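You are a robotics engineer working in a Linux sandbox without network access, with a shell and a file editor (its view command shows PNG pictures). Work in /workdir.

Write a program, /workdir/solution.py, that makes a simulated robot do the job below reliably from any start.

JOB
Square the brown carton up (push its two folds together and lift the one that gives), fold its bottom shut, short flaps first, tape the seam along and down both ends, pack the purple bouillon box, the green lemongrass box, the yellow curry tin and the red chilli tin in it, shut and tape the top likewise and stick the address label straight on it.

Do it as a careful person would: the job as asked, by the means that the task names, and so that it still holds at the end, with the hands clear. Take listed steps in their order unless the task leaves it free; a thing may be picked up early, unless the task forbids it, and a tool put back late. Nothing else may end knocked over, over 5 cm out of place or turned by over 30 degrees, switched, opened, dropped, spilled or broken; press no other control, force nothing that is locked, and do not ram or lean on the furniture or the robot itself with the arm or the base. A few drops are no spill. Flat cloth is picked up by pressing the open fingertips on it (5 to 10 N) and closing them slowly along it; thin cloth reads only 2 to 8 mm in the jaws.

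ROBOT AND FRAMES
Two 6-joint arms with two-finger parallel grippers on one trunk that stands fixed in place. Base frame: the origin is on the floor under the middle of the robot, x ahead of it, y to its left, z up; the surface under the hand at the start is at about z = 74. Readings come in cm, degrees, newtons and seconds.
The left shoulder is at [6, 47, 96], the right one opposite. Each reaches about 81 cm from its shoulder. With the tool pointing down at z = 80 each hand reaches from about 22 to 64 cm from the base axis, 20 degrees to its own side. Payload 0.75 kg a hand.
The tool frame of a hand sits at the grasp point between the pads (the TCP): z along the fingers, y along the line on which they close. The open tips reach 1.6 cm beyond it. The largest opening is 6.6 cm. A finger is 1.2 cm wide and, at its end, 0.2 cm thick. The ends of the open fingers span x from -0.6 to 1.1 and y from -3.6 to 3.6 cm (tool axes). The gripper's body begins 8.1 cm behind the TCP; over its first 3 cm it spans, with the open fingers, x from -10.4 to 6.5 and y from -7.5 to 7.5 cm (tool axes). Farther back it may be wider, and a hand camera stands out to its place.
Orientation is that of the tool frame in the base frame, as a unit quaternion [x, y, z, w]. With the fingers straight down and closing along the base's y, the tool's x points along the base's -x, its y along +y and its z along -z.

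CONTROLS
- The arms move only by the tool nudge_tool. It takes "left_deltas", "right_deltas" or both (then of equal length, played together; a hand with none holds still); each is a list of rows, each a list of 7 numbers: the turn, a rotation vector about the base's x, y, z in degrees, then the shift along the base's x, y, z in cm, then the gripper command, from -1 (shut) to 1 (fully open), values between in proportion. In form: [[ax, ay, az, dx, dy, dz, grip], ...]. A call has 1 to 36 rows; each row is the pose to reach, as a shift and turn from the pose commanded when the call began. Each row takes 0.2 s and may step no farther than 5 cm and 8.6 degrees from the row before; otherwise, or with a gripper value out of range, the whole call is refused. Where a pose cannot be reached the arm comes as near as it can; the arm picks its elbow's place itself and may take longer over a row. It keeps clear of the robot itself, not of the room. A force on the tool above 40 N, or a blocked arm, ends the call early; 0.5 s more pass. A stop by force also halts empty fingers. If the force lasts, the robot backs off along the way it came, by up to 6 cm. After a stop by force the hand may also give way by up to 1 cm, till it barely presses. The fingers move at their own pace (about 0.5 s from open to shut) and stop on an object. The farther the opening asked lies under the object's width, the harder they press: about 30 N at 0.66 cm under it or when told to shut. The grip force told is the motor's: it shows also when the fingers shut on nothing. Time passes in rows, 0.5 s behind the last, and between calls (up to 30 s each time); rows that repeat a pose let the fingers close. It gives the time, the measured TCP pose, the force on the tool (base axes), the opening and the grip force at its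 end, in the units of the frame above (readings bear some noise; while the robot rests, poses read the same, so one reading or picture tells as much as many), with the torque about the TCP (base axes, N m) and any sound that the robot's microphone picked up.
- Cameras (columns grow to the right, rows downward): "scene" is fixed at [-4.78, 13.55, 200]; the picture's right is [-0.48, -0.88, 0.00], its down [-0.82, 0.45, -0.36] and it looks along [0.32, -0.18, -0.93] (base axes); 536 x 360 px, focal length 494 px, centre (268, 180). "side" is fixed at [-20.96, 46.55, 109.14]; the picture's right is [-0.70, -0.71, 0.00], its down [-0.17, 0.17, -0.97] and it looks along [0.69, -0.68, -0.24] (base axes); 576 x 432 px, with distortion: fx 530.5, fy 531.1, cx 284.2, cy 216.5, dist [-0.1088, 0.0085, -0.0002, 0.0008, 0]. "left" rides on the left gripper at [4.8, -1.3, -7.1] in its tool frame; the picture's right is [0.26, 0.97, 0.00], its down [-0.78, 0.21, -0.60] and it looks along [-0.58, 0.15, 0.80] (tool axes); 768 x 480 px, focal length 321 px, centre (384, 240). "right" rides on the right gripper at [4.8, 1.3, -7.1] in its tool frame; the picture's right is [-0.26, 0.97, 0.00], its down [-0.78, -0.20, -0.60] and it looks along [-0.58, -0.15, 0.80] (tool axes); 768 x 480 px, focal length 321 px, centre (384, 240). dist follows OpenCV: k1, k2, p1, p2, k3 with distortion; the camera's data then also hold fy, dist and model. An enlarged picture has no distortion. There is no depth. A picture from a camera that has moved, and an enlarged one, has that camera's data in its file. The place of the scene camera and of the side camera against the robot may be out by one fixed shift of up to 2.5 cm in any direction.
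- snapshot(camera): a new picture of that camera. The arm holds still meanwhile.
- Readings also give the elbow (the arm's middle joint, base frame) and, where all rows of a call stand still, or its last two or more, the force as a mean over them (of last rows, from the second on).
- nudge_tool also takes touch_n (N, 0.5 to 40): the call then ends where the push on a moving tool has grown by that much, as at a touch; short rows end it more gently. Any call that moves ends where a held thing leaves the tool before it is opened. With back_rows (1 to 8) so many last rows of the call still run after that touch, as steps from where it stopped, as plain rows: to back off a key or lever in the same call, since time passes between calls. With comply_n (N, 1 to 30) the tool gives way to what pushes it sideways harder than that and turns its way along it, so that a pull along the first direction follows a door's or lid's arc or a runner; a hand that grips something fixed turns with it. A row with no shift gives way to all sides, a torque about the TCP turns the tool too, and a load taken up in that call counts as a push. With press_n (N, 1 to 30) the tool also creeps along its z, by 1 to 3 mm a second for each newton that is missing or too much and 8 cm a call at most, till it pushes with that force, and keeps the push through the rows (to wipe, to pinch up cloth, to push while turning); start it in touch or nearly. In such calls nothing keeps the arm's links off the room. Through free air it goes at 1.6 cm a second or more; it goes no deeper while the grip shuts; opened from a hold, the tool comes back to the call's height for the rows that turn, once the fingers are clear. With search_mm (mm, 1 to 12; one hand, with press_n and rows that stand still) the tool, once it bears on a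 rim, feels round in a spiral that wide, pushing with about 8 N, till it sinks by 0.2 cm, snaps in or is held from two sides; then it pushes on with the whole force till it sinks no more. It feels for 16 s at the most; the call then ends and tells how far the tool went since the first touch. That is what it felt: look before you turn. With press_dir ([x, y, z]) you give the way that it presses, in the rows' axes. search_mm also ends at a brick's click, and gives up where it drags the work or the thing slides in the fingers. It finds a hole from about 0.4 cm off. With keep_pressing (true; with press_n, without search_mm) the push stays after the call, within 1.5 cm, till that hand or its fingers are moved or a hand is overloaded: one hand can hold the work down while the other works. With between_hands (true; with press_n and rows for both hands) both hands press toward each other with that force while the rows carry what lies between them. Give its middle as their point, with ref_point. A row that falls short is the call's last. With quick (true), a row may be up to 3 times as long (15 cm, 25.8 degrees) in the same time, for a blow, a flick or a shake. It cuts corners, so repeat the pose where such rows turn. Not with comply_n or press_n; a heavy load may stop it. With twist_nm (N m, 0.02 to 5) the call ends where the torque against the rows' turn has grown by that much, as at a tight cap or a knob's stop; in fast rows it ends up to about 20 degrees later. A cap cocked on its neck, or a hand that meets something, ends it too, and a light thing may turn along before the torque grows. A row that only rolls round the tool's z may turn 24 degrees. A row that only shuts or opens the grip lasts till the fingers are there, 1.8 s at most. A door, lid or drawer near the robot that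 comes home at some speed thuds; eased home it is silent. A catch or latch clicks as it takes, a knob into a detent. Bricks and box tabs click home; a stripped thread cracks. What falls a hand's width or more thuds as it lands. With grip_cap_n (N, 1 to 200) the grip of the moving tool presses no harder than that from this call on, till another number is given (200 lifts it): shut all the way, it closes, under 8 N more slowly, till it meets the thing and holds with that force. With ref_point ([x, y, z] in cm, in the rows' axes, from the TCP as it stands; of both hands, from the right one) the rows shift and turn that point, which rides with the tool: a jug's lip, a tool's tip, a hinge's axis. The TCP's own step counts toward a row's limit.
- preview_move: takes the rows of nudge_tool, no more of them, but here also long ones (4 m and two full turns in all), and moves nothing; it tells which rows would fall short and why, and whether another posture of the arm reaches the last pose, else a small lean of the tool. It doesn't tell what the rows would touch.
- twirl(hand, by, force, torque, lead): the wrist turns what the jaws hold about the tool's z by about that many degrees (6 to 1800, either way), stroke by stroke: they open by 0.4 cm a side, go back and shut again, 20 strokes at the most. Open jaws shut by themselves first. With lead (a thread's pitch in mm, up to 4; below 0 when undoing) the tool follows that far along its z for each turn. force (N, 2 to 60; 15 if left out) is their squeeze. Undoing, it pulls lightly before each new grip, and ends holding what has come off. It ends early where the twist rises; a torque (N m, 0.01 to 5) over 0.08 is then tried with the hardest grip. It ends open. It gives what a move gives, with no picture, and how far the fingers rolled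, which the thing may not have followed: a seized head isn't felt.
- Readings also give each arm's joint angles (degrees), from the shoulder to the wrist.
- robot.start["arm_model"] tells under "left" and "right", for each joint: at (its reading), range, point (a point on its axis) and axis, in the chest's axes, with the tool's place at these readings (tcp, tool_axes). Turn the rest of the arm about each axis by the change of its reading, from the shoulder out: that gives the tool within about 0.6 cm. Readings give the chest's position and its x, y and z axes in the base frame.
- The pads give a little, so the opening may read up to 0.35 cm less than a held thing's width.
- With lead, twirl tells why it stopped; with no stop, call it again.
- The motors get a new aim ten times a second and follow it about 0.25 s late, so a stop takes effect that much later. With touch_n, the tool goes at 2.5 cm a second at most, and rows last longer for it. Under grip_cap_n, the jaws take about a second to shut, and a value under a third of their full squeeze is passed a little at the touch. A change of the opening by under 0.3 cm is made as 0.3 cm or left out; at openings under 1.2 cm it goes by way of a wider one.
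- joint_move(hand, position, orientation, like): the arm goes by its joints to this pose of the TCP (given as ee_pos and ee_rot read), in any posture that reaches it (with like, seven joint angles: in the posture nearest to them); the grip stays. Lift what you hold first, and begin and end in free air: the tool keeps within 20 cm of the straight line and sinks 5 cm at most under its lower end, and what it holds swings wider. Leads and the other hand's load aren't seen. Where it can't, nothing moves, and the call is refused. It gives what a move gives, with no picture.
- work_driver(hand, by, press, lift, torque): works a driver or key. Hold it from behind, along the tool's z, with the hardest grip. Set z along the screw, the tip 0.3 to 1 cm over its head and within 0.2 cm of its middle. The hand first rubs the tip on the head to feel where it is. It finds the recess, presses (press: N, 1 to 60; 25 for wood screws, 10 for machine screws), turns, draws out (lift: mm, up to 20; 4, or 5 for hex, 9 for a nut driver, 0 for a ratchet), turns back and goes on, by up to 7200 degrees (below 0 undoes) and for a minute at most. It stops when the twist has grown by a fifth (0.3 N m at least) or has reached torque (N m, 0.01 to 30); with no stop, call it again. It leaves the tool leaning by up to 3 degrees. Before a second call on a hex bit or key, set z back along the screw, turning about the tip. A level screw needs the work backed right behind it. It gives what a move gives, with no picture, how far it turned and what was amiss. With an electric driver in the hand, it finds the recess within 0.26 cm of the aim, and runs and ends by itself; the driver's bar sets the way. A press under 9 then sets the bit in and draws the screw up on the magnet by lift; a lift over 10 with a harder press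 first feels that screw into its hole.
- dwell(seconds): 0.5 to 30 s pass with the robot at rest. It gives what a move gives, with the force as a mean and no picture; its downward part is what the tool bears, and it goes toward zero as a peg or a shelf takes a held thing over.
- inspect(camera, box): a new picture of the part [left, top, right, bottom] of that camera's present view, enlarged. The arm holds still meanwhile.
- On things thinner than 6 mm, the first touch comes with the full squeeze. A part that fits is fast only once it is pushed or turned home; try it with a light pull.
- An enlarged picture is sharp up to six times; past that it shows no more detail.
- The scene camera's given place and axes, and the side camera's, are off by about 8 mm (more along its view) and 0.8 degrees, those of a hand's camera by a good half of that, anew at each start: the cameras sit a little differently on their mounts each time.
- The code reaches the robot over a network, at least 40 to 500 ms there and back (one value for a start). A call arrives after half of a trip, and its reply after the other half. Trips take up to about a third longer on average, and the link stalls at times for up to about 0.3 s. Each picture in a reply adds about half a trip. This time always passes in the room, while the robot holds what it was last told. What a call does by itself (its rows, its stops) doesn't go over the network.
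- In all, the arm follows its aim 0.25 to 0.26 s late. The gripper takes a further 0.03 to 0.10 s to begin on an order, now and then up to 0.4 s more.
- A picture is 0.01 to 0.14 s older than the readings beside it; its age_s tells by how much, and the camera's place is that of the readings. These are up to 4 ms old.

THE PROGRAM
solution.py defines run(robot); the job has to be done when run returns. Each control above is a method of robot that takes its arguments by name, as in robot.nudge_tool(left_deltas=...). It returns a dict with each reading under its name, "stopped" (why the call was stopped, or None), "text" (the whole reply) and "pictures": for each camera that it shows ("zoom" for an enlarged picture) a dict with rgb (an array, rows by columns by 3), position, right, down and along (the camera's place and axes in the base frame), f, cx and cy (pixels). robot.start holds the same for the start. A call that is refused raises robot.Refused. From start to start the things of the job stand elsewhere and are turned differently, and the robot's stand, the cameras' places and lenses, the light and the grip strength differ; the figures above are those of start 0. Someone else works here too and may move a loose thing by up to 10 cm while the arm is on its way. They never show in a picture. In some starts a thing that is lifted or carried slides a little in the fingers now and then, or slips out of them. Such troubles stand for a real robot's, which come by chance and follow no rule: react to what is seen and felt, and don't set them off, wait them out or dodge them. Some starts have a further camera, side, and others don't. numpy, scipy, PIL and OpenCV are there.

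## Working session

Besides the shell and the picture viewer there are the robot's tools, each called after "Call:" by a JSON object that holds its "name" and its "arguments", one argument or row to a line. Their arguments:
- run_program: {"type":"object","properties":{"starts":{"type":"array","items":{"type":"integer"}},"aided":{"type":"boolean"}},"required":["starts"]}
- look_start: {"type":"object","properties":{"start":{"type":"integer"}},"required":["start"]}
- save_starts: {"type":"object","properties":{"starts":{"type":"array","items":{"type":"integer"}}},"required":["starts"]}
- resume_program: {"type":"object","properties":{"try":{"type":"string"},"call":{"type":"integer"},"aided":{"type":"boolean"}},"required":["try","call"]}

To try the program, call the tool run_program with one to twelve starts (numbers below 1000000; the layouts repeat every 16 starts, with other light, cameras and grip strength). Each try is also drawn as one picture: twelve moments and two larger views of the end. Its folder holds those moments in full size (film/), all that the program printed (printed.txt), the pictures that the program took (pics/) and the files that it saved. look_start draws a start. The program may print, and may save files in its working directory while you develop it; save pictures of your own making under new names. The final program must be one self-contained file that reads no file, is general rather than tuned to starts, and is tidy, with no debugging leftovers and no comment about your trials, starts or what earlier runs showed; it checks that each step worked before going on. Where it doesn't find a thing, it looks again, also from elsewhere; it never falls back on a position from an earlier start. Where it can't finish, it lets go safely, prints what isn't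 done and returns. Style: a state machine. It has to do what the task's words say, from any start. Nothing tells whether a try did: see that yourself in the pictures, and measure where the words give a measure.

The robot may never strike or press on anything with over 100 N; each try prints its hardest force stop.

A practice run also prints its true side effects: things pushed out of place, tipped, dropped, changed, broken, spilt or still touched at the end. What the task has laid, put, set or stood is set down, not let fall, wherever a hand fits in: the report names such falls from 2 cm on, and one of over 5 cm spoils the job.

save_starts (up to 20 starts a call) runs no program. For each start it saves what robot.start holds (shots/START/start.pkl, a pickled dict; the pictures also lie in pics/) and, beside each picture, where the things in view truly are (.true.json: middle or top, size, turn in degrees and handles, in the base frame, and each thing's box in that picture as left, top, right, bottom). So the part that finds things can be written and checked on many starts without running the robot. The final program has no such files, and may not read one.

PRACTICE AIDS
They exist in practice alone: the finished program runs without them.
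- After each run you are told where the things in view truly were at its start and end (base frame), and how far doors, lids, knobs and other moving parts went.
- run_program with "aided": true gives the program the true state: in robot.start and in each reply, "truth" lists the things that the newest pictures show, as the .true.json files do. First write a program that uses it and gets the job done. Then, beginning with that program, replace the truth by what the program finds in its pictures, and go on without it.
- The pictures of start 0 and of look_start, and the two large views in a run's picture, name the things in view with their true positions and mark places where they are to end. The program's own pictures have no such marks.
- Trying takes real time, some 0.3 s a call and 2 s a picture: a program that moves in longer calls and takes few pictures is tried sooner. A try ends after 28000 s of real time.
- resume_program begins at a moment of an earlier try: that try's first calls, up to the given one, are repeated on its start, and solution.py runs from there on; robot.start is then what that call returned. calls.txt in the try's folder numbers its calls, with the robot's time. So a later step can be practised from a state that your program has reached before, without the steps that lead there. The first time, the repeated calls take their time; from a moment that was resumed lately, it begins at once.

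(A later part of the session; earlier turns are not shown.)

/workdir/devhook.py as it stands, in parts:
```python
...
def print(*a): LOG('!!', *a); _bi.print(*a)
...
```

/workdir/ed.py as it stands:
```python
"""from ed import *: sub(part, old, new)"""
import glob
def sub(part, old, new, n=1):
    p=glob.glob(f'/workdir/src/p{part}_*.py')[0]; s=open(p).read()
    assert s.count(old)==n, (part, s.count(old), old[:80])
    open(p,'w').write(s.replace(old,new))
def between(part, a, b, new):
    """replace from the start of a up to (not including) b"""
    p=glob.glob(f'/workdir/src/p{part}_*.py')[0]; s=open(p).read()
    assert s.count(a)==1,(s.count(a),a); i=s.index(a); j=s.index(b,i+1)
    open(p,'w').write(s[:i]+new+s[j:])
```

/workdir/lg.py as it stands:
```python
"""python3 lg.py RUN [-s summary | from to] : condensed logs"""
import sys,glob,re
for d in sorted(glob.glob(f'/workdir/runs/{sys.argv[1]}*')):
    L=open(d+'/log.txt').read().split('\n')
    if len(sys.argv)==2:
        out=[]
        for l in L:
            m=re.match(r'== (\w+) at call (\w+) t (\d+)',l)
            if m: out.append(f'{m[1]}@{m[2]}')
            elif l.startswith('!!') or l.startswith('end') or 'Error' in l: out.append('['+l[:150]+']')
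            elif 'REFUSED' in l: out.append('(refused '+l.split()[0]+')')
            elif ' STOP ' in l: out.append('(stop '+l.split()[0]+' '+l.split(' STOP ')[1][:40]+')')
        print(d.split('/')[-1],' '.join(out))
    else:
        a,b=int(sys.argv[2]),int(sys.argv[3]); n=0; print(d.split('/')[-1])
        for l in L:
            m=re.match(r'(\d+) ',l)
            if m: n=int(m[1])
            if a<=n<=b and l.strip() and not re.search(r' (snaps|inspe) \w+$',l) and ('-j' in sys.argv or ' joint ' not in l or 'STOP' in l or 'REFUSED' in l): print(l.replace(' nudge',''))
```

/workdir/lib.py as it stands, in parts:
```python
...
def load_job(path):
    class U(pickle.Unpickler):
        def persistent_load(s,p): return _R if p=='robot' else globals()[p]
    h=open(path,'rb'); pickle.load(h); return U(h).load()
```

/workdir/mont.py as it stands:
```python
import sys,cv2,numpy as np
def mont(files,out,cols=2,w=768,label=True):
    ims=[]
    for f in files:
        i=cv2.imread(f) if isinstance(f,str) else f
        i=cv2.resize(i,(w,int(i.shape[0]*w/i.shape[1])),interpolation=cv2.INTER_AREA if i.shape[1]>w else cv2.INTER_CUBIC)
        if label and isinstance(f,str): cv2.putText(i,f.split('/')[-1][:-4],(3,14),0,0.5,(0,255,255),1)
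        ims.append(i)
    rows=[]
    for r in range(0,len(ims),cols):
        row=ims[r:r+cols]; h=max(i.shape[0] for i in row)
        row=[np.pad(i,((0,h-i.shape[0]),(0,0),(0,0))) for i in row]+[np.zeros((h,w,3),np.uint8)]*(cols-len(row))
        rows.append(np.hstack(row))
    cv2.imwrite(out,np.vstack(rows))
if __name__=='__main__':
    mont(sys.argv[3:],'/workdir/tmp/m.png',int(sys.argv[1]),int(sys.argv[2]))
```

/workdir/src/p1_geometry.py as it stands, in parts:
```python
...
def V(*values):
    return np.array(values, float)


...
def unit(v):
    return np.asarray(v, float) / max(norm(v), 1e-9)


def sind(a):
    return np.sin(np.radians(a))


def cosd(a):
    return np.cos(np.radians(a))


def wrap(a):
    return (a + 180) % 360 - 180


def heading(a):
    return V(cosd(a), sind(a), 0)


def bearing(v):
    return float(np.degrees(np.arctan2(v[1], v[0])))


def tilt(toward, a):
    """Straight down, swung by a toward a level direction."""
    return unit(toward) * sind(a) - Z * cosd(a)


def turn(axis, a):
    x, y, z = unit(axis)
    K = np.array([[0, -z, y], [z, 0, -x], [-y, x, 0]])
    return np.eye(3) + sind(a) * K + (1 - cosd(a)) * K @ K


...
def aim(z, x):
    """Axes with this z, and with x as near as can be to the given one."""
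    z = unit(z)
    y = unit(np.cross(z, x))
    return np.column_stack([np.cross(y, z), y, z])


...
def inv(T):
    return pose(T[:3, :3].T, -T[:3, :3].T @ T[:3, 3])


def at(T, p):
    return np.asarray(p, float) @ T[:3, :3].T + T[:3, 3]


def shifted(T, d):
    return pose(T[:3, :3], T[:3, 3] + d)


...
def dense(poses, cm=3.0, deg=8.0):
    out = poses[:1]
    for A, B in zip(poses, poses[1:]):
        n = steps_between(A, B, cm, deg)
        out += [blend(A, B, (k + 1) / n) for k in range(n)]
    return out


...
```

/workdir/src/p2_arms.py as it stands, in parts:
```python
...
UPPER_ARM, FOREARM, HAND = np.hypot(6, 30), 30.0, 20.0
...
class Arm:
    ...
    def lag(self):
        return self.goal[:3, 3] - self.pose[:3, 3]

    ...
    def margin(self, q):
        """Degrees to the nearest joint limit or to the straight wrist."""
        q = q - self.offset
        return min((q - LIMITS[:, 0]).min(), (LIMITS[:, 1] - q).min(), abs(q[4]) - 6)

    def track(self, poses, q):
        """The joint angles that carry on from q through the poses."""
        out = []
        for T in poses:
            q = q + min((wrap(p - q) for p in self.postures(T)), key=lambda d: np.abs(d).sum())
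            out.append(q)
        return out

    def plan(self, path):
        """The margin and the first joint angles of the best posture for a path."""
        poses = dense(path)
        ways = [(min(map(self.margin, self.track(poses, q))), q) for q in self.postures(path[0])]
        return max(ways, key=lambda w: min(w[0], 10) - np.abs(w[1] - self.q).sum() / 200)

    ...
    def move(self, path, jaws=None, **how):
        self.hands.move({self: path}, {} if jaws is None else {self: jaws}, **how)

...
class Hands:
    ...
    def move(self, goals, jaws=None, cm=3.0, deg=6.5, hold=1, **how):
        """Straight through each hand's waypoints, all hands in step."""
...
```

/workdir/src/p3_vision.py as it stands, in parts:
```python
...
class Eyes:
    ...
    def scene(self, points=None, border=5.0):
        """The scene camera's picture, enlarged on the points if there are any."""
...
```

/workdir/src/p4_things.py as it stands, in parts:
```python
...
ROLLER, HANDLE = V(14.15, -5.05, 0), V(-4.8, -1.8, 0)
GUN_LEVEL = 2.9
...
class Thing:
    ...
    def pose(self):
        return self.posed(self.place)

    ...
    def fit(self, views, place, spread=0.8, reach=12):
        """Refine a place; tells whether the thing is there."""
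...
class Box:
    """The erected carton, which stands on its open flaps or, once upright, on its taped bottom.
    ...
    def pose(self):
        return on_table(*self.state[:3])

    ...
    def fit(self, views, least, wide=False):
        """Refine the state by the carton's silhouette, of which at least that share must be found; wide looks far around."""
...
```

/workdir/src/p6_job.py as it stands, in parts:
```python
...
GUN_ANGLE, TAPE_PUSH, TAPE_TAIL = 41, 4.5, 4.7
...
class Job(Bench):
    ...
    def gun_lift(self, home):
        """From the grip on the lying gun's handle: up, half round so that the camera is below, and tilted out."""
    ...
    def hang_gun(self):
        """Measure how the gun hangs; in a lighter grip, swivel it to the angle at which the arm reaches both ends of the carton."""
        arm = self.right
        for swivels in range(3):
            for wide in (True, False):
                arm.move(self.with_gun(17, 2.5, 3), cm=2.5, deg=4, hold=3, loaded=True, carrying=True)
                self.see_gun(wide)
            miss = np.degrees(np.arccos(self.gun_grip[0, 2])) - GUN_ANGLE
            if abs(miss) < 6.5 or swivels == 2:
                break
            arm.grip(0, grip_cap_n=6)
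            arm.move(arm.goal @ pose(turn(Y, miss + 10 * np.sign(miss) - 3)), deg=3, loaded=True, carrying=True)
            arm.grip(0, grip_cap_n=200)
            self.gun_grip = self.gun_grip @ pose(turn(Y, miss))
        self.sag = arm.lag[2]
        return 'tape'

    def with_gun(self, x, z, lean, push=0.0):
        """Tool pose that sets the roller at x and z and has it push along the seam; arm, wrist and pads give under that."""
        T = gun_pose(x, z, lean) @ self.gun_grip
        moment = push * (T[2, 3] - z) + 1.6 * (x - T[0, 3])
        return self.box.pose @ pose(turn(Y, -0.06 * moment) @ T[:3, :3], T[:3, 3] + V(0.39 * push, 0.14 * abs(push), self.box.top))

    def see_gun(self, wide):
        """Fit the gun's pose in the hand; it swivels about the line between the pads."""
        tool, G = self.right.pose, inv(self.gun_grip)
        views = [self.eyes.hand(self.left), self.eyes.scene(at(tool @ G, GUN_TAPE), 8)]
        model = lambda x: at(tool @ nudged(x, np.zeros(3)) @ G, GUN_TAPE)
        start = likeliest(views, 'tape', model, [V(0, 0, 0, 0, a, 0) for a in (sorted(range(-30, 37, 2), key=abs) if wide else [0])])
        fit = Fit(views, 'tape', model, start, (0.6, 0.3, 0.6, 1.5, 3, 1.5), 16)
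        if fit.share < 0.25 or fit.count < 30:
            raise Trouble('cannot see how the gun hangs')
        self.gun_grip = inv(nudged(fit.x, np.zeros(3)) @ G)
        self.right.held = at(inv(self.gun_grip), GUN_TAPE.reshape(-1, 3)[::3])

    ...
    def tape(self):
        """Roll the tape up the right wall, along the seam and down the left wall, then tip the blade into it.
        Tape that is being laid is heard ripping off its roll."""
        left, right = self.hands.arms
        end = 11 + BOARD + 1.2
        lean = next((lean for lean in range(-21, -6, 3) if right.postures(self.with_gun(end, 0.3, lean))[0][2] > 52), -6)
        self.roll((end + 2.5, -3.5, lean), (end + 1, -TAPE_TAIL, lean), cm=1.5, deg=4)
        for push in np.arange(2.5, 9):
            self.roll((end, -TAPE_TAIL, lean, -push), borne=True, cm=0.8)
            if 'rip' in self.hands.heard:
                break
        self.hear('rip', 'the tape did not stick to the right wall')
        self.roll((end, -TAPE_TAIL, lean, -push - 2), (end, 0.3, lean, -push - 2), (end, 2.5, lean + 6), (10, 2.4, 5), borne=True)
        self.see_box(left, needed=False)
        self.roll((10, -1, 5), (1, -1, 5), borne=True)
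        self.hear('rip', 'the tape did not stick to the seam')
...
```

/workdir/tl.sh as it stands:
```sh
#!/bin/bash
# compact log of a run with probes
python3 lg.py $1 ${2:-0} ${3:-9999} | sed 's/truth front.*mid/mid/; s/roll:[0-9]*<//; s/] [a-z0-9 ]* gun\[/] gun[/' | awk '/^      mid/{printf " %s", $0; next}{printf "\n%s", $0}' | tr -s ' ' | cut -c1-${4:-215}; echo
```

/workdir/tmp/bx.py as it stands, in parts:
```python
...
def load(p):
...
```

```bash
cd /workdir && python3 - <<'EOF'
from ed import *
sub(6,"np.arange(2.5, 9)","np.arange(TAPE_PUSH - 1, 9)")
sub(6,"abs(miss) < 6.5 or","abs(miss) < 5 or")
EOF
grep '^!!\|^==\|STOP' runs/100_start40/log.txt | cut -c1-200 | sed -n '9,50p'; grep 'red share' runs/100_start40/log.txt | sed 's/| tin[^|]*//' | cut -c1-150 | tail -12
```

```text
== fetch_gun at call 177 t 265 cpu 10
== hang_gun at call 188 t 284 cpu 11
== tape at call 201 t 298 cpu 12
== return_gun at call 223 t 348 cpu 12
== check_tape at call 231 t 374 cpu 13
!! check_tape: the tape does not cover the seam and both ends
== hold_shut at call 249 t 391 cpu 13
== fetch_gun at call 254 t 400 cpu 14
!! fetch_gun: out of the right arm's reach
== hold_shut at call 267 t 410 cpu 14
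== fetch_gun at call 273 t 420 cpu 15
== hang_gun at call 284 t 439 cpu 16
== tape at call 297 t 452 cpu 17
== return_gun at call 320 t 504 cpu 17
325 524s lay_gun:1743<return_gun:1753 nudge R21 tip[46.2 -36 78.8] lag[-1.6 0.2 -3.2] a4 F[3 -1 1] w0.00 STOP stopped in row 21 (right hand): the held thing left the tool; the commanded pose is now th
!! return_gun: stopped in row 21 (right hand): the held thing left the tool; the commanded pose is now the measured one
== check_tape at call 332 t 532 cpu 18
!! check_tape: the tape does not cover the seam and both ends
== hold_shut at call 349 t 550 cpu 19
== fetch_gun at call 354 t 558 cpu 19
!! fetch_gun: out of the right arm's reach
== hold_shut at call 367 t 569 cpu 20
== fetch_gun at call 373 t 579 cpu 21
!! fetch_gun: out of the right arm's reach
== hold_shut at call 386 t 590 cpu 22
== fetch_gun at call 392 t 599 cpu 23
!! fetch_gun: out of the right arm's reach
== hold_shut at call 405 t 610 cpu 24
== fetch_gun at call 412 t 621 cpu 25
!! fetch_gun out of the right arm's reach
    fit 073_026 red share 0.81 n 110 x[49.6 -33.2 7. ] sd 0.05 
    fit 079_031 red share 0.93 n 53 x[52.6 27.6 0. ] sd 0.07 
    fit 181_044 red share 0.83 n 110 x[49.6 -33.5 5.9] sd 0.05 
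    fit 184_045 red share 0.95 n 88 x[49.7 -33.6 6.3] sd 0.11 | gun [49.4, -34.0, 76.9] 6.0 t0
    fit 233_052 red share 0.83 n 111 x[49.8 -33.3 6.2] sd 0.05 
    fit 258_056 red share 0.83 n 111 x[49.8 -33.3 6.1] sd 0.05 
    fit 277_060 red share 0.77 n 103 x[49.8 -33.3 6.2] sd 0.05 
    fit 280_061 red share 0.92 n 86 x[49.9 -33.4 6.7] sd 0.11 | gun [49.6, -33.8, 76.9] 6.0 t0
    fit 358_072 red share 0.86 n 114 x[50.6 -33.6 6. ] sd 0.05 
    fit 377_076 red share 0.84 n 110 x[50.6 -33.6 6. ] sd 0.05 
    fit 396_080 red share 0.84 n 111 x[50.6 -33.6 5.9] sd 0.05 
    fit 416_084 red share 0.86 n 113 x[50.6 -33.6 6. ] sd 0.05 
```

```bash
cd /workdir && ./tl.sh 100_start40 320 332 200 | grep -v inspe;./tl.sh 100_start40 223 231 200 | grep -v inspe; python3 - <<'EOF'
from lib import *
import glob
for f in sorted(glob.glob('runs/100_start40/job_*_fetch_gun.pkl')):
    job=load_job(f); arm=job.right; gun=job.gun
    grip = lambda T, twist: T @ pose(aim(-Z, heading(twist)), HANDLE + Z * (GUN_LEVEL + 0.1))
    path = lambda twist: [shifted(grip(gun.pose, twist), Z * 9), grip(gun.pose, twist)] + job.gun_lift(grip(gun.pose, twist))
    print(f, gun.place, job.box.state[:3], [int(arm.plan(path(t))[0]) for t in range(-16,17,4)])
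    P=path(0); m,q=arm.plan(P)
    if 'once' not in dir():
        once=1
        for q in arm.track(dense(P),q)[::4]: print(q.round(), int(arm.margin(q)))
EOF
```

```text
100_start40
320 504s tape:1729 L6 tip[45.8 -1.5 96.5] lag[-0.3 -0.3 -0.1] a0 F[5 -4 -2] w6.59
== return_gun at call 320 t 504 cpu 17
323 516s lay_gun:1742<return_gun:1753 R36 tip[44.9 -35.4 114.5] lag[-0 -0 0.4] a1 F[13 4 4] w2.18
324 519s lay_gun:1742<return_gun:1753 R15 tip[48.4 -35.6 98 ] lag[0.1 0.2 0.4] a1 F[0 0 -2] w2.18
325 524s lay_gun:1743<return_gun:1753 R21 tip[46.2 -36 78.8] lag[-1.6 0.2 -3.2] a4 F[3 -1 1] w0.00 STOP stopped in row 21 (right hand): the held thing left the tool; the commanded pose is now the meas
 return_gun:1753 lay_gun:1743 move:327 move:442 play:423
 truth front[ 36.3 -21.2 86.6] yaw -39.0 tilt 90 f90 r92
!! return_gun: stopped in row 21 (right hand): the held thing left the tool; the commanded pose is now the measured one
329 526s clear:1244<let_go:1252 R2 tip[46.1 -35.6 79.1] lag[0 -0.3 -0.3] a1 F[5 0 -5] w2.50
330 528s clear:1247<let_go:1252 R8 tip[46 -35.7 89.5] lag[-0 -0.3 -0.7] a1 F[2 -0 -4] w2.50
331 529s clear:1244<let_go:1252 L2 tip[32.7 69.5 104.7] lag[0 0 -0.1] a0 F[4 3 0] w6.59
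== check_tape at call 332 t 532 cpu 18


100_start40
223 348s tape:1729 L6 tip[45.4 -1.6 96.4] lag[-0.1 -0.2 0.1] a0 F[-0 -2 -5] w6.59
== return_gun at call 223 t 348 cpu 12
226 360s lay_gun:1742<return_gun:1753 R36 tip[44.5 -35.6 114.5] lag[-0.1 0 0.4] a1 F[11 3 4] w2.18
227 363s lay_gun:1742<return_gun:1753 R13 tip[48.1 -35.4 97.9] lag[0.2 -0.1 0.5] a1 F[-0 -0 -2] w2.18
228 368s lay_gun:1743<return_gun:1753 R21 tip[44.2 -36 75.5] lag[0.1 0 0.1] a0 F[-6 -1 2] w2.18
229 369s lay_gun:1745<return_gun:1753 R2 tip[44.2 -36 75.5] lag[0.1 0 0.1] a0 F[2 0 0] w6.56
230 371s lay_gun:1746<return_gun:1753 R5 tip[44.2 -36.1 86.7] lag[0.2 0.2 -0.1] a1 F[1 0 -5] w6.56

runs/100_start40/job_264.9_fetch_gun.pkl [ 49.55 -33.24   7.  ] [ 41.48 -15.42 -39.06] [1, 1, 1, 1, 1, 1, -2, -3, 0]
[  16.   19.  104.    0.   57. -171.] 5
[  16.   26.  107.    0.   47. -171.] 5
[  16.   15.  101.    0.   65. -171.] 5
[  16.    9.   90.    0.   81. -171.] 5
[  16.    8.   69.    0.  103. -171.] 5
[  16.   11.   55.    0.  115. -157.] 9
[  17.   14.   51.    0.  115. -130.] 9
[  17.   18.   46.    0.  117. -102.] 7
[ 17.  22.  40.   0. 119. -75.] 6
[ 17.  27.  32.   0. 121. -47.] 3
[ 13.  19.  48.  10. 101. -35.] 23
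[  6.   8.  76.  35.  63. -52.] 52
runs/100_start40/job_399.5_fetch_gun.pkl [ 49.79 -33.28   6.22] [ 41.68 -15.33 -38.43] [0, 0, 0, 0, 0, 0, -1, -4, 0]
runs/100_start40/job_419.9_fetch_gun.pkl [ 49.79 -33.27   6.1 ] [ 41.67 -15.32 -38.81] [0, 0, 0, 0, 0, 0, -1, -4, 0]
runs/100_start40/job_558.3_fetch_gun.pkl [ 49.86 -33.38   6.75] [ 42.08 -15.74 -38.08] [-2, -2, -2, -2, -2, -2, -2, -3, -2]
runs/100_start40/job_578.7_fetch_gun.pkl [ 50.62 -33.61   6.03] [ 42.06 -15.75 -38.29] [-1, -1, -1, -1, -1, -1, -2, -3, -1]
runs/100_start40/job_599.2_fetch_gun.pkl [ 50.62 -33.6    5.99] [ 42.04 -15.76 -38.4 ] [-1, -1, -1, -1, -1, -1, -2, -3, -1]
runs/100_start40/job_620.9_fetch_gun.pkl [ 50.62 -33.59   5.93] [ 42.04 -15.78 -38.39] [-1, -1, -1, -1, -1, -1, -2, -3, -1]
```

```bash
cd /workdir && python3 - <<'EOF'
from ed import *
between(6,"        radial = unit((grip - arm.shoulder)","        return path + [pose(box.pose[:3, :3] @ aim(tilt(Y, 55)",
"""        aside = at(box.pose, (19, -3, box.top + 22))
        first, last = bearing(grip - arm.shoulder), bearing(aside - arm.shoulder)
        above = lambda t: arm.shoulder + heading(first + t * (last - first)) * 38 + Z * 21
        path = [pose(R, grip + (above(0) - grip) * (1 - cosd(a), 1 - cosd(a), sind(a))) for a in (20, 40, 60, 90)]
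        total = (box.state[2] - 90 - bearing(R[:, 0])) % 360 - 360 * (wrap(bearing(R[:, 0]) - first) < 0)
        path += [pose(turn(Z, total * k / 4) @ R, above(k / 8)) for k in range(1, 5)]
""")
EOF
python3 - <<'EOF'
from lib import *
import glob,json
job=load_job('runs/100_start40/job_264.9_fetch_gun.pkl'); arm=job.right; gun=job.gun
for s in range(16):
    T=json.load(open(glob.glob(f'shots/{s}/pics/*scene.true.json')[0])); T=T if isinstance(T,list) else T.get('things',T)
    g=[t for t in T if t['name']=='red tape gun']
    if not g: print(s,'no gun'); continue
    gun.place=V(*g[0]['centre'][:2],g[0]['yaw']); out=[]
    for st,up in (((41.5,-15.4,-37),False),((40,-14,-48),False),((43,-15,-41),True)):
        job.box=Box(st,90,up)
        grip = lambda T, twist: T @ pose(aim(-Z, heading(twist)), HANDLE + Z * (GUN_LEVEL + 0.1))
        path = lambda twist: [shifted(grip(gun.pose, twist), Z * 9), grip(gun.pose, twist)] + job.gun_lift(grip(gun.pose, twist))
        tw=max(range(-16, 17, 2), key=lambda twist: min(arm.plan(path(twist))[0], 4) - abs(twist) / 10)
        m,q=arm.plan(path(tw)); Q=np.array(arm.track(dense(path(tw)),q)); out.append(f'tw{tw} m{m:.0f} q2 {Q[:,2].min():.0f} q4 {np.abs(Q[:,4]).max():.0f}')
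    print(s,gun.place,out)
EOF
```

```text
0 no gun
1 no gun
2 no gun
3 no gun
4 no gun
5 no gun
6 no gun
7 no gun
8 no gun
9 no gun
10 no gun
11 no gun
12 no gun
13 no gun
14 no gun
15 no gun
```

```bash
cd /workdir && python3 - <<'EOF'
from lib import *
import glob,json
job=load_job('runs/100_start40/job_264.9_fetch_gun.pkl'); arm=job.right; gun=job.gun
for s in range(16):
    g=[]
    for f in glob.glob(f'shots/{s}/pics/*.true.json'):
        T=json.load(open(f)); T=T if isinstance(T,list) else [x for v in T.values() if isinstance(v,list) for x in v if isinstance(x,dict)]
        g+=[t for t in T if t.get('name')=='red tape gun']
    if not g: print(s,'no gun'); continue
    gun.place=V(*g[0]['centre'][:2],g[0]['yaw']); out=[]
    for st,up in (((41.5,-15.4,-37),False),((40,-14,-48),False),((43,-15,-41),True)):
        job.box=Box(st,90,up)
        grip = lambda T, twist: T @ pose(aim(-Z, heading(twist)), HANDLE + Z * (GUN_LEVEL + 0.1))
        path = lambda twist: [shifted(grip(gun.pose, twist), Z * 9), grip(gun.pose, twist)] + job.gun_lift(grip(gun.pose, twist))
        tw=max(range(-16, 17, 2), key=lambda twist: min(arm.plan(path(twist))[0], 4) - abs(twist) / 10)
        m,q=arm.plan(path(tw)); Q=np.array(arm.track(dense(path(tw)),q)); out.append(f'tw{tw} m{m:.0f} q2 {Q[:,2].min():.0f} q4 {np.abs(Q[:,4]).max():.0f}')
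    print(s,gun.place,out)
EOF
grep -n -i 'gun' dry.py | head -8 | cut -c1-220
```

```text
0 no gun
1 no gun
2 no gun
3 no gun
4 no gun
5 no gun
6 no gun
7 no gun
8 no gun
9 no gun
10 no gun
11 no gun
12 no gun
13 no gun
14 no gun
15 no gun
5:FLAT={9:(48,-12,-102),10:(33,-17,-61),14:(46,-15,-107)}; GUN={12:(44,-52,-5),13:(42,-56,5),8:(49.6,-33.4,8),1:(44,-50,-12)}
23:                w=G[0].width if G else 2.2 if h=='right' and {'fetch_gun','hang_gun','tape','lay_gun'}&set(F) else 0.2
36:                if h=='right' and s.job.put_back==s.job.lay_gun and where()[0].startswith('tape'): P,R=np.vstack([P,at(T@inv(s.job.gun_grip),GUN_TAPE).reshape(-1,3)]),np.r_[R,np.zeros(72)]
39:                    if name not in('carton','unseen') and d<0.3 and not(name=='tape gun' and 'gun' in where()[0]) and not(name=='address label' and 'stick' in where()[0]) and not where()[0].startswith(('take','release
53:    W['carton']=V(*FLAT[n]) if n in FLAT else L['brown carton']; W['tape gun']=V(*GUN[n]) if n in GUN else L['gun?']; W['address label']=L['address label']+(0,0,90); W['address label'][2]=(W['address label'][2]+90)%18
55:    J.eyes.hand=pic; J.eyes.scene=lambda *a: pic(); J.eyes.calibrate=lambda *a: True; J.see_gun=lambda w: None; lib.coverage=lambda *a: 1.0; Box.fit=lambda *a,**k: True; Box.short_flap_angle=lambda *a: 90; Job.check_s
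```

```bash
cd /workdir && sed -n 1,12p dry.py | cut -c1-250; sed -n 48,54p dry.py | cut -c1-250
```

```text
"""kinematic dry run with stubbed vision: python3 dry.py [-v] layouts..."""
import sys, inspect as _i; sys.path.insert(0,'/workdir')
import lib; from lib import *
LAY=pickle.load(open('/workdir/tmp/lay.pkl','rb'))
FLAT={9:(48,-12,-102),10:(33,-17,-61),14:(46,-15,-107)}; GUN={12:(44,-52,-5),13:(42,-56,5),8:(49.6,-33.4,8),1:(44,-50,-12)}
class Refused(Exception): pass
def where():
    return [f.function+':'+str(f.lineno) for f in _i.stack(0) if 'p5_' in f.filename or 'p6_' in f.filename][:1]
class Mock:
    Refused=Refused
    def __init__(s,n):
        s.start=pickle.load(open(f'/workdir/shots/{n}/start.pkl','rb')); s.r={k:v for k,v in s.start.items() if k!='pictures'}; s.n=s.t=s.pics=0; s.notes={}
    def dwell(s,seconds): s.t+=seconds; return s.reply()
class Pic:
    def __init__(s,arm): s.arm=arm
def dry(n):
    rb=Mock(n); L=LAY[n]; J=rb.job=Job(rb); W={g.name:L[g.name] for g in J.goods}
    W['carton']=V(*FLAT[n]) if n in FLAT else L['brown carton']; W['tape gun']=V(*GUN[n]) if n in GUN else L['gun?']; W['address label']=L['address label']+(0,0,90); W['address label'][2]=(W['address label'][2]+90)%180-90
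    def pic(arm=None): rb.pics+=1; return Pic(arm)
```

```bash
cd /workdir && cat > tmp/gunreach.py <<'EOF'
import sys; sys.path.insert(0,'/workdir')
from lib import *
LAY=pickle.load(open('/workdir/tmp/lay.pkl','rb')); GUN={12:(44,-52,-5),13:(42,-56,5),8:(49.6,-33.4,8),1:(47,-54.4,-6)}
job=load_job('runs/100_start40/job_264.9_fetch_gun.pkl'); arm=job.right; gun=job.gun
for s in range(16):
    gun.place=V(*GUN[s]) if s in GUN else LAY[s]['gun?']; out=[]
    for st,up in (((41.5,-15.4,-37),False),((40,-14,-48),False),((43,-15,-41),True)):
        job.box=Box(st,90,up)
        grip = lambda T, twist: T @ pose(aim(-Z, heading(twist)), HANDLE + Z * (GUN_LEVEL + 0.1))
        path = lambda twist: [shifted(grip(gun.pose, twist), Z * 9), grip(gun.pose, twist)] + job.gun_lift(grip(gun.pose, twist))
        tw=max(range(-16, 17, 2), key=lambda twist: min(arm.plan(path(twist))[0], 4) - abs(twist) / 10)
        m,q=arm.plan(path(tw)); Q=np.array(arm.track(dense(path(tw)),q)); out.append(f'tw{tw} m{m:.0f} q2 {Q[:,2].min():.0f} q4 {np.abs(Q[:,4]).max():.0f}')
    print(s,gun.place.round(),*out,sep=' | ')
EOF
python3 tmp/gunreach.py
```

```text
0 | [ 50. -51. -12.] | tw-4 m6 q2 57 q4 114 | tw-4 m6 q2 57 q4 114 | tw-4 m6 q2 57 q4 114
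1 | [ 47. -54.  -6.] | tw4 m5 q2 57 q4 114 | tw4 m5 q2 57 q4 114 | tw4 m5 q2 57 q4 114
2 | [ 45. -46. -12.] | tw0 m8 q2 57 q4 114 | tw0 m8 q2 57 q4 114 | tw0 m8 q2 57 q4 114
3 | [ 40. -43.  -4.] | tw0 m5 q2 57 q4 114 | tw0 m5 q2 57 q4 114 | tw0 m5 q2 57 q4 114
4 | [ 43. -45.   4.] | tw6 m5 q2 57 q4 114 | tw6 m5 q2 57 q4 114 | tw6 m5 q2 57 q4 114
5 | [ 43. -45.  -4.] | tw-4 m6 q2 57 q4 114 | tw-4 m6 q2 57 q4 114 | tw-4 m6 q2 57 q4 114
6 | [ 44. -43.  -4.] | tw0 m4 q2 57 q4 114 | tw0 m4 q2 57 q4 114 | tw0 m4 q2 57 q4 114
7 | [ 39. -50.  -4.] | tw6 m5 q2 57 q4 114 | tw6 m5 q2 57 q4 114 | tw6 m5 q2 57 q4 114
8 | [ 50. -33.   8.] | tw0 m4 q2 57 q4 114 | tw0 m4 q2 57 q4 114 | tw0 m4 q2 57 q4 114
9 | [ 45. -48. -12.] | tw0 m5 q2 57 q4 114 | tw0 m5 q2 57 q4 114 | tw0 m5 q2 57 q4 114
10 | [ 39. -47.  -4.] | tw-8 m5 q2 57 q4 114 | tw-8 m5 q2 57 q4 114 | tw-8 m5 q2 57 q4 114
11 | [ 46. -41.  -8.] | tw0 m10 q2 57 q4 114 | tw0 m10 q2 57 q4 114 | tw0 m10 q2 57 q4 114
12 | [ 44. -52.  -5.] | tw6 m6 q2 57 q4 114 | tw6 m6 q2 57 q4 114 | tw6 m6 q2 57 q4 114
13 | [ 42. -56.   5.] | tw0 m10 q2 57 q4 114 | tw0 m10 q2 57 q4 114 | tw0 m10 q2 57 q4 114
14 | [ 53. -51.  -4.] | tw8 m5 q2 57 q4 114 | tw8 m5 q2 57 q4 114 | tw8 m5 q2 57 q4 114
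15 | [ 41. -50.  -8.] | tw-8 m5 q2 57 q4 114 | tw-8 m5 q2 57 q4 114 | tw-8 m5 q2 57 q4 114
```

```bash
cd /workdir && grep '^!!\|^==\|STOP' runs/100_start42/log.txt | cut -c1-210 | sed -n '9,70p'
```

```text
== long_flaps at call 174 t 271 cpu 14
== fetch_gun at call 207 t 317 cpu 15
== hang_gun at call 218 t 339 cpu 16
!! hang_gun: cannot see how the gun hangs
== hold_shut at call 235 t 373 cpu 17
== fetch_gun at call 240 t 382 cpu 17
== hang_gun at call 251 t 403 cpu 18
== tape at call 264 t 418 cpu 18
== return_gun at call 286 t 471 cpu 19
== check_tape at call 294 t 499 cpu 19
!! check_tape: the tape does not cover the seam and both ends
== hold_shut at call 310 t 516 cpu 20
== fetch_gun at call 315 t 525 cpu 20
== hang_gun at call 326 t 547 cpu 21
334 556s hang_gun:1664 nudge R13 tip[61.3 -28.1 107 ] lag[-1.1 -0 5.8] a34 F[3 1 -3] w2.18 STOP stopped in row 4 (right hand): the force on the tool passed its limit at 45 N (the readings are from after the sto
!! hang_gun: stopped in row 4 (right hand): the force on the tool passed its limit at 45 N (the readings are from after the stop); the commanded pose is now the measured one
== hold_shut at call 348 t 588 cpu 22
== fetch_gun at call 353 t 597 cpu 22
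== hang_gun at call 364 t 619 cpu 23
== tape at call 377 t 634 cpu 23
== return_gun at call 399 t 687 cpu 24
== check_tape at call 407 t 715 cpu 24
== turn_over at call 418 t 729 cpu 25
== open_top at call 431 t 757 cpu 26
== pack at call 466 t 810 cpu 28
== pack at call 501 t 856 cpu 32
== pack at call 523 t 887 cpu 36
== pack at call 553 t 927 cpu 39
== pack at call 578 t 961 cpu 42
== pack at call 610 t 1005 cpu 46
== pack at call 632 t 1034 cpu 47
== short_flaps at call 663 t 1078 cpu 50
!! short_flaps: a short flap has sprung back
== short_flaps at call 724 t 1170 cpu 53
== long_flaps at call 747 t 1216 cpu 56
765 1242s long_flaps:1596 nudge R24 tip[39.6 -20.7 87.9] lag[-2.2 0.5 -5.2] a3 F[-3 -2 2] w6.59 STOP stopped in row 20 (right hand): the force on the tool passed its limit at 45 N (the readings are from after t
!! long_flaps: stopped in row 20 (right hand): the force on the tool passed its limit at 45 N (the readings are from after the stop); the commanded pose is now the measured one
== short_flaps at call 774 t 1254 cpu 58
!! short_flaps: a short flap has sprung back
== short_flaps at call 823 t 1332 cpu 61
!! short_flaps: a short flap has sprung back
== short_flaps at call 859 t 1396 cpu 63
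!! short_flaps a short flap has sprung back
```

```bash
cd /workdir && ./tl.sh 100_start42 215 228 220 | grep -v inspe; ./tl.sh 100_start42 326 336 200 | grep -v inspe;  ls runs/100_start42/f22*; python3 mont.py 3 600 runs/100_start42/f22[0-5]*
```

```text
100_start42
215 326s fetch_gun:1642 R7 tip[33.2 -54 75.4] lag[0 -0 0] a0 F[2 -0 4] w6.59
216 327s fetch_gun:1643 R2 tip[33.2 -54 75.3] lag[0.1 -0 0.1] a0 F[1 0 3] w2.18
217 335s fetch_gun:1649 R36 tip[47.1 -47.7 114.1] lag[-0.1 0.1 0.3] a0 F[-9 0 -10] w2.18
218 339s fetch_gun:1649 R17 tip[56.2 -29.5 111.7] lag[-0 0.1 1.4] a2 F[12 1 -1] w2.18
== hang_gun at call 218 t 339 cpu 16
219 341s hang_gun:1658 R5 tip[59.8 -28.3 111.8] lag[-0 0.1 1.1] a1 F[-12 -1 -9] w2.18
 fit 221_055 tape share 0.22 n 52 x[-0.5 0.1 0.6 -0.5 -21.2 0.8] sd 0.23 roll [62.7 -27.6 103.8] roller [59.8 -20.2 94.7] | gun [62.8, -27.0, 106.2] 67.0 t107
 hang_gun:1659 see_gun:1684 mid[ 42.3 -13.8 86.6] b90 f90 l91 r95 sq87
!! hang_gun: cannot see how the gun hangs
225 350s lay_gun:1742<let_go:1252 R36 tip[43.5 -55.1 114.7] lag[-0.1 -0 0.5] a1 F[10 -2 2] w2.18
226 353s lay_gun:1742<let_go:1252 R11 tip[37 -53.4 98.3] lag[0.2 -0 0.1] a1 F[8 -1 -2] w2.18
227 358s lay_gun:1743<let_go:1252 R21 tip[33.5 -54.3 76.2] lag[-0.2 0.3 -0.6] a0 F[-12 0 26] w2.18
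228 360s lay_gun:1745<let_go:1252 R2 tip[33.5 -54.2 75.7] lag[-0.3 0.2 -0.1] a0 F[-3 0 1] w6.59


100_start42
326 547s fetch_gun:1649 R17 tip[56.6 -29.3 111.5] lag[-0 0 1.6] a2 F[10 1 -3] w2.18
== hang_gun at call 326 t 547 cpu 21
327 548s hang_gun:1658 R5 tip[60.1 -28.2 111.7] lag[-0 0.1 1.2] a1 F[-12 -1 -8] w2.18
 fit 329_072 tape share 0.27 n 61 x[0.4 0.1 -0. -2.2 -20.7 -1.1] sd 0.21 roll [62.2 -28.3 103.3] roller [59.1 -21.2 94.2] | gun [61.9, -28.2, 105.6] 66.0 t108
330 552s hang_gun:1658 R9 tip[60.4 -28.2 111.3] lag[-0.2 -0 1.4] a2 F[-6 -2 -8] w2.18
 fit 332_073 tape share 0.33 n 68 x[0.6 -0.1 -0.2 -0.6 -1. 0.6] sd 0.23 roll [60. -30.8 102.9] roller [54.6 -26. 93.3] | gun [60.3, -29.9, 105.3] 161.0 t87
333 554s hang_gun:1663 R2 tip[60.4 -28.2 111.8] lag[-0.2 0 0.9] a1 F[-3 -0 -4] w2.18
334 556s hang_gun:1664 R13 tip[61.3 -28.1 107 ] lag[-1.1 -0 5.8] a34 F[3 1 -3] w2.18 STOP stopped in row 4 (right hand): the force on the tool passed its limit at 45 N (the readings are from after the
 hang_gun:1664 move:327 move:442 play:423

runs/100_start42/f221_055_0.jpg
runs/100_start42/f221_055_1.jpg
runs/100_start42/f222_trouble_scene.jpg
runs/100_start42/f223_trouble_left.jpg
runs/100_start42/f224_trouble_right.jpg
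```

View /workdir/tmp/m.png

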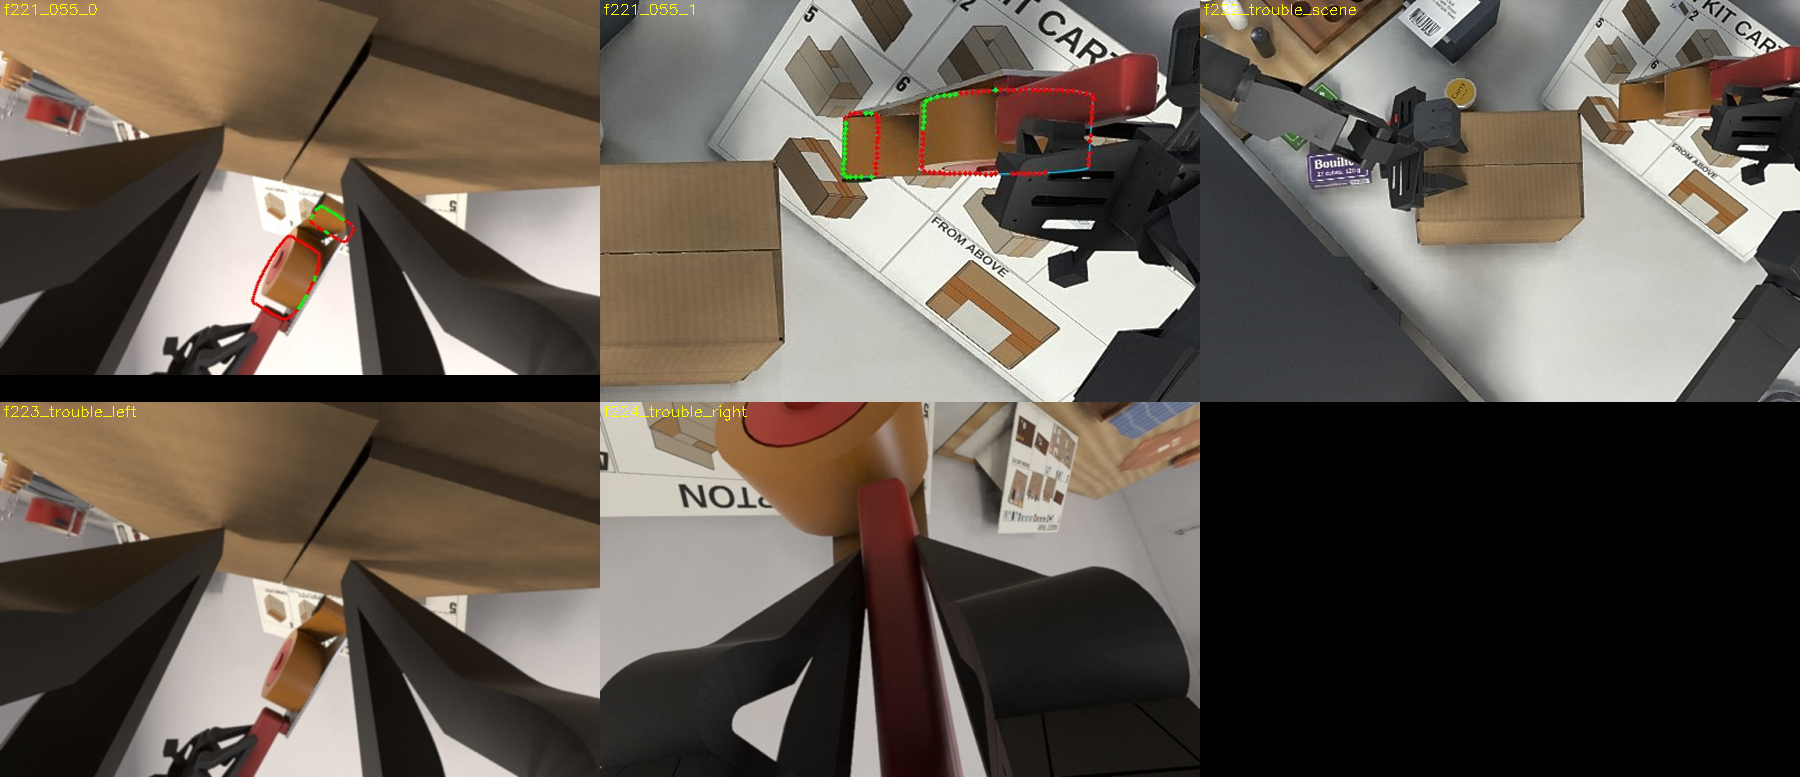

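```bash
cd /workdir && python3 - <<'EOF'
from ed import *
between(6,"        arm = self.right\n        for swivels in range(3):","        self.sag = arm.lag[2]\n        return 'tape'",
"""        arm, wrist = self.right, pose(p=-HAND * Z)
        show = self.with_gun(17, 2.5, 3)
        for swivels in range(3):
            arm.move(show, cm=2.5, deg=4, hold=3, loaded=True, carrying=True)
            self.see_gun(range(-30, 37, 2))
            miss = np.degrees(np.arccos(self.gun_grip[0, 2])) - GUN_ANGLE
            if abs(miss) < 5 or swivels == 2:
                break
            arm.grip(0, grip_cap_n=6)
            arm.move(show @ wrist @ pose(turn(Y, 15 * np.sign(miss) - 2)) @ inv(wrist), deg=3, hold=3, loaded=True, carrying=True)
            arm.grip(0, grip_cap_n=200)
            self.gun_grip = self.gun_grip @ pose(turn(Y, miss))
        arm.move(self.with_gun(17, 2.5, 3), cm=1.5, deg=3, hold=3, loaded=True, carrying=True)
        self.see_gun([0])
""")
sub(6,"def see_gun(self, wide):\n        \"\"\"Fit the gun's pose in the hand; it swivels about the line between the pads.\"\"\"","def see_gun(self, swivels):\n        \"\"\"Fit the gun's pose in the hand, starting from the likeliest of some turns about the line between the pads.\"\"\"")
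sub(6,"for a in (sorted(range(-30, 37, 2), key=abs) if wide else [0])])","for a in sorted(swivels, key=abs)])")
sub(6,"if fit.share < 0.25 or fit.count < 30:","if fit.share < 0.17 or fit.count < 35:")
EOF
./tl.sh 100_start42 466 724 210 | grep -v 'inspe\|snaps\|joint\|take:\|travel' | grep -i 'pack\|fit.*\(purple\|green\|yellow\|red\)\|release' | cut -c1-175 | sed 's/ sd [0-9.]*//; s/share //' | head -75
```

```text
== pack at call 466 t 810 cpu 28
 fit 471_095 purple 0.85 n 68 x[27.6 6.2 142.8] | box [28.0, 6.3, 75.6] -37.0 t0
 fit 472_096 green 0.90 n 74 x[30.1 16.5 3.5] | box [30.4, 16.5, 75.7] 3.0 t0 | pot [26.2, 52.2, 75.8] -90.0 t0
 fit 473_097 yellow 0.57 n 31 x[50.6 1.8 0. ] | tin [50.8, 1.9, 75.9] 14.0 t0 | pot [26.2, 43.5, 75.8] -90.0 t0
 fit 474_098 red 0.76 n 41 x[39.4 4.3 -0. ] | tin [39.7, 4.4, 75.8] 39.0 t0 | gun [40.2, -51.0, 76.9] 8.0 t0
 fit 480_099 purple 1.00 n 88 x[27.5 6.2 143. ] | box [28.0, 6.3, 75.6] -37.0 t0
494 843s pack:1881 R2 tip[39.7 -13.7 94.5] lag[0.1 0.1 -0.3] a0 F[8 9 -1] w4.91
495 844s pack:1882 R2 tip[39.7 -13.7 93.6] lag[0.2 0.1 0.4] a1 F[-6 -6 -3] w4.91
496 846s pack:1884 R7 tip[40 -13.4 83.7] lag[0 -0.1 0.1] a1 F[0 0 1] w4.91
497 848s pack:1885 R9 tip[42.2 -11.3 76.5] lag[0.1 -0.1 -0 ] a0 F[1 0 2] w4.91
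498 850s release:1159<pack:1888 R2 tip[42.2 -11.3 76.4] lag[0.1 -0.2 0 ] a0 F[2 2 3] w6.01
499 853s pack:1889 R12 tip[40.1 -13.4 94.8] lag[-0.1 -0.2 -0.2] a1 F[-0 0 -5] w6.01
 fit 502_101 purple 0.92 n 49 x[42.7 -11.4 133. ] | box [43.0, -11.4, 76.3] 133.0 t0
== pack at call 501 t 856 cpu 32
 fit 507_103 green 0.90 n 74 x[30.1 16.5 3.5] | box [30.4, 16.5, 75.7] 3.0 t0 | pot [26.2, 52.2, 75.8] -90.0 t0
 fit 508_104 yellow 0.57 n 31 x[50.6 1.8 0. ] | tin [50.8, 1.9, 75.9] 14.0 t0 | pot [26.2, 43.5, 75.8] -90.0 t0
 fit 509_105 red 0.78 n 42 x[39.4 4.3 0. ] | tin [39.7, 4.4, 75.8] 39.0 t0 | gun [40.2, -51.0, 76.9] 8.0 t0
 fit 513_106 green 1.00 n 76 x[30.3 16.3 3. ] | box [30.4, 16.5, 75.7] 3.0 t0
520 881s set_down:1166<pack:1865 L6 tip[28.9 12.2 74.8] lag[0.3 -0.2 0.1] a1 F[1 -0 6] w4.25
521 882s release:1159<pack:1865 L2 tip[28.9 12.2 74.8] lag[0.2 -0.2 0.1] a1 F[0 2 -0] w5.34
522 884s set_down:1170<pack:1865 L4 tip[29.1 11.9 81.8] lag[0.1 0.1 0.1] a0 F[0 -1 -5] w5.34
== pack at call 523 t 887 cpu 36
 fit 527_108 green 1.00 n 80 x[28.7 12.6 74.9] | box [29.0, 12.6, 75.7] 75.0 t0 | pot [26.2, 52.2, 75.8] -90.0 t0
 fit 528_109 yellow 0.59 n 32 x[50.6 1.8 0. ] | tin [50.8, 1.9, 75.9] 14.0 t0 | pot [26.2, 43.5, 75.8] -90.0 t0
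 fit 529_110 red 0.76 n 42 x[39.4 4.3 0. ] | tin [39.7, 4.4, 75.8] 39.0 t0 | gun [40.2, -51.0, 76.9] 8.0 t0
 fit 534_111 green 1.00 n 77 x[28.6 12.6 74.7] | box [29.0, 12.6, 75.7] 75.0 t0
546 913s pack:1881 R2 tip[40.2 -14 94.9] lag[0.2 -0.1 -0.5] a1 F[5 4 -2] w4.25
547 914s pack:1882 R2 tip[40.3 -14.2 94 ] lag[0.2 -0 -0 ] a0 F[1 1 3] w4.25
548 916s pack:1884 R7 tip[40.3 -14.1 83.7] lag[0.2 -0.1 -0.1] a0 F[0 1 2] w4.25
549 919s pack:1885 R9 tip[38.2 -16.1 76.7] lag[0.2 -0.1 -0.6] a0 F[-1 1 13] w4.21
550 921s release:1159<pack:1888 R2 tip[38.1 -16.3 76.2] lag[0.2 -0 -0.1] a1 F[-1 -0 7] w5.38
551 924s pack:1889 R12 tip[40.3 -14.1 94.4] lag[0.2 -0.1 0 ] a0 F[0 0 -5] w5.42
 fit 554_113 green 0.89 n 33 x[38.1 -16.1 133.3] | box [38.5, -16.0, 76.4] -47.0 t0
== pack at call 553 t 927 cpu 39
 fit 559_115 yellow 0.59 n 32 x[50.5 1.8 0. ] | tin [50.8, 1.9, 75.9] 14.0 t0 | pot [26.2, 43.5, 75.8] -90.0 t0
 fit 560_116 red 0.71 n 40 x[39.3 4.3 0. ] | tin [39.7, 4.4, 75.8] 39.0 t0 | gun [40.2, -51.0, 76.9] 8.0 t0
 fit 565_117 yellow 0.83 n 43 x[50.4 1.9 0. ] | tin [50.8, 1.9, 75.9] 14.0 t0
575 955s set_down:1166<pack:1865 L6 tip[38.1 13.5 75.5] lag[0 0 -0.2] a0 F[2 -0 3] w5.03
576 957s release:1159<pack:1865 L2 tip[38 13.5 75.5] lag[0.1 -0 -0.2] a0 F[-2 2 2] w6.24
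577 958s set_down:1170<pack:1865 L4 tip[38.3 13.1 82.9] lag[-0.1 0.4 -0.6] a1 F[1 -0 -5] w6.24
== pack at call 578 t 961 cpu 42
 fit 582_119 yellow 0.91 n 48 x[38.1 13.1 -0. ] | tin [38.4, 13.2, 75.9] 16.0 t0 | pot [26.2, 43.5, 75.8] -90.0 t0
 fit 583_120 red 0.72 n 39 x[39.3 4.3 -0. ] | tin [39.7, 4.4, 75.8] 39.0 t0 | gun [40.2, -51.0, 76.9] 8.0 t0
 fit 589_121 yellow 0.85 n 47 x[38. 13.1 -0. ] | tin [38.4, 13.2, 75.9] 16.0 t0
603 992s pack:1881 R2 tip[40.1 -13.6 95.2] lag[0.1 -0.2 -0.4] a1 F[1 1 -5] w5.03
604 993s pack:1882 R2 tip[40 -13.8 94.7] lag[0.3 -0.1 -0.3] a1 F[7 10 -0] w5.03
605 995s pack:1884 R5 tip[40.2 -13.7 86.9] lag[0.3 -0.1 -0 ] a0 F[1 2 3] w5.03
606 998s pack:1885 R10 tip[42.9 -10.9 80.1] lag[0.1 -0.6 -0.9] a1 F[-2 -2 7] w5.03
607 999s release:1159<pack:1888 R2 tip[42.9 -11 79.7] lag[0.1 -0.5 -0.6] a1 F[-1 1 5] w6.16
608 1002s pack:1889 R10 tip[40.4 -13.5 94.7] lag[0.1 -0.3 -0.1] a1 F[0 0 -6] w6.16
 fit 611_123 yellow 0.96 n 47 x[42.9 -10.4 -0. ] | tin [43.3, -10.3, 79.8] -111.0 t0
== pack at call 610 t 1005 cpu 46
 fit 616_125 red 0.80 n 44 x[39.3 4.3 -0. ] | tin [39.7, 4.4, 75.8] 39.0 t0 | gun [40.2, -51.0, 76.9] 8.0 t0
 fit 621_126 red 0.97 n 70 x[39.5 4.1 -0. ] | tin [39.7, 4.4, 75.8] 39.0 t0
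629 1028s set_down:1166<pack:1865 L6 tip[36.5 7.6 75.3] lag[0.1 -0.1 -0.2] a0 F[-5 5 8] w4.41
630 1030s release:1159<pack:1865 L2 tip[36.5 7.6 75.3] lag[0.1 -0.1 -0.2] a0 F[-2 1 -1] w5.62
631 1032s set_down:1170<pack:1865 L4 tip[36.9 7.5 82.4] lag[-0.2 -0 -0.3] a1 F[1 -0 -6] w5.62
== pack at call 632 t 1034 cpu 47
 fit 636_128 red 0.85 n 47 x[36.5 8.1 -0. ] | tin [36.8, 8.1, 75.8] 39.0 t0 | gun [40.2, -51.0, 76.9] 8.0 t0
 fit 643_129 red 0.86 n 38 x[36.5 8. -0. ] | tin [36.8, 8.1, 75.8] 39.0 t0
656 1066s pack:1881 R2 tip[42 -12.4 94.8] lag[0 0.2 -0.2] a0 F[0 0 -5] w4.45
657 1067s pack:1882 R2 tip[42 -12.2 94.2] lag[-0 0.2 0.2] a0 F[-8 -4 -1] w4.45
658 1068s pack:1884 R5 tip[42 -12.2 87.2] lag[-0 0.2 0.2] a0 F[2 1 2] w4.45
659 1071s pack:1885 R9 tip[39.5 -14.7 80.1] lag[0 0 0.1] a0 F[2 1 2] w4.45
660 1072s release:1159<pack:1888 R2 tip[39.3 -14.7 79.9] lag[0.1 0.1 0.3] a0 F[-5 -4 1] w5.58
661 1075s pack:1889 R11 tip[42 -12 94.8] lag[-0 0 0] a0 F[0 1 -4] w5.58
 fit 664_131 red 0.85 n 46 x[39.6 -14.8 -0. ] | tin [40.0, -14.6, 79.9] 156.0 t0
```

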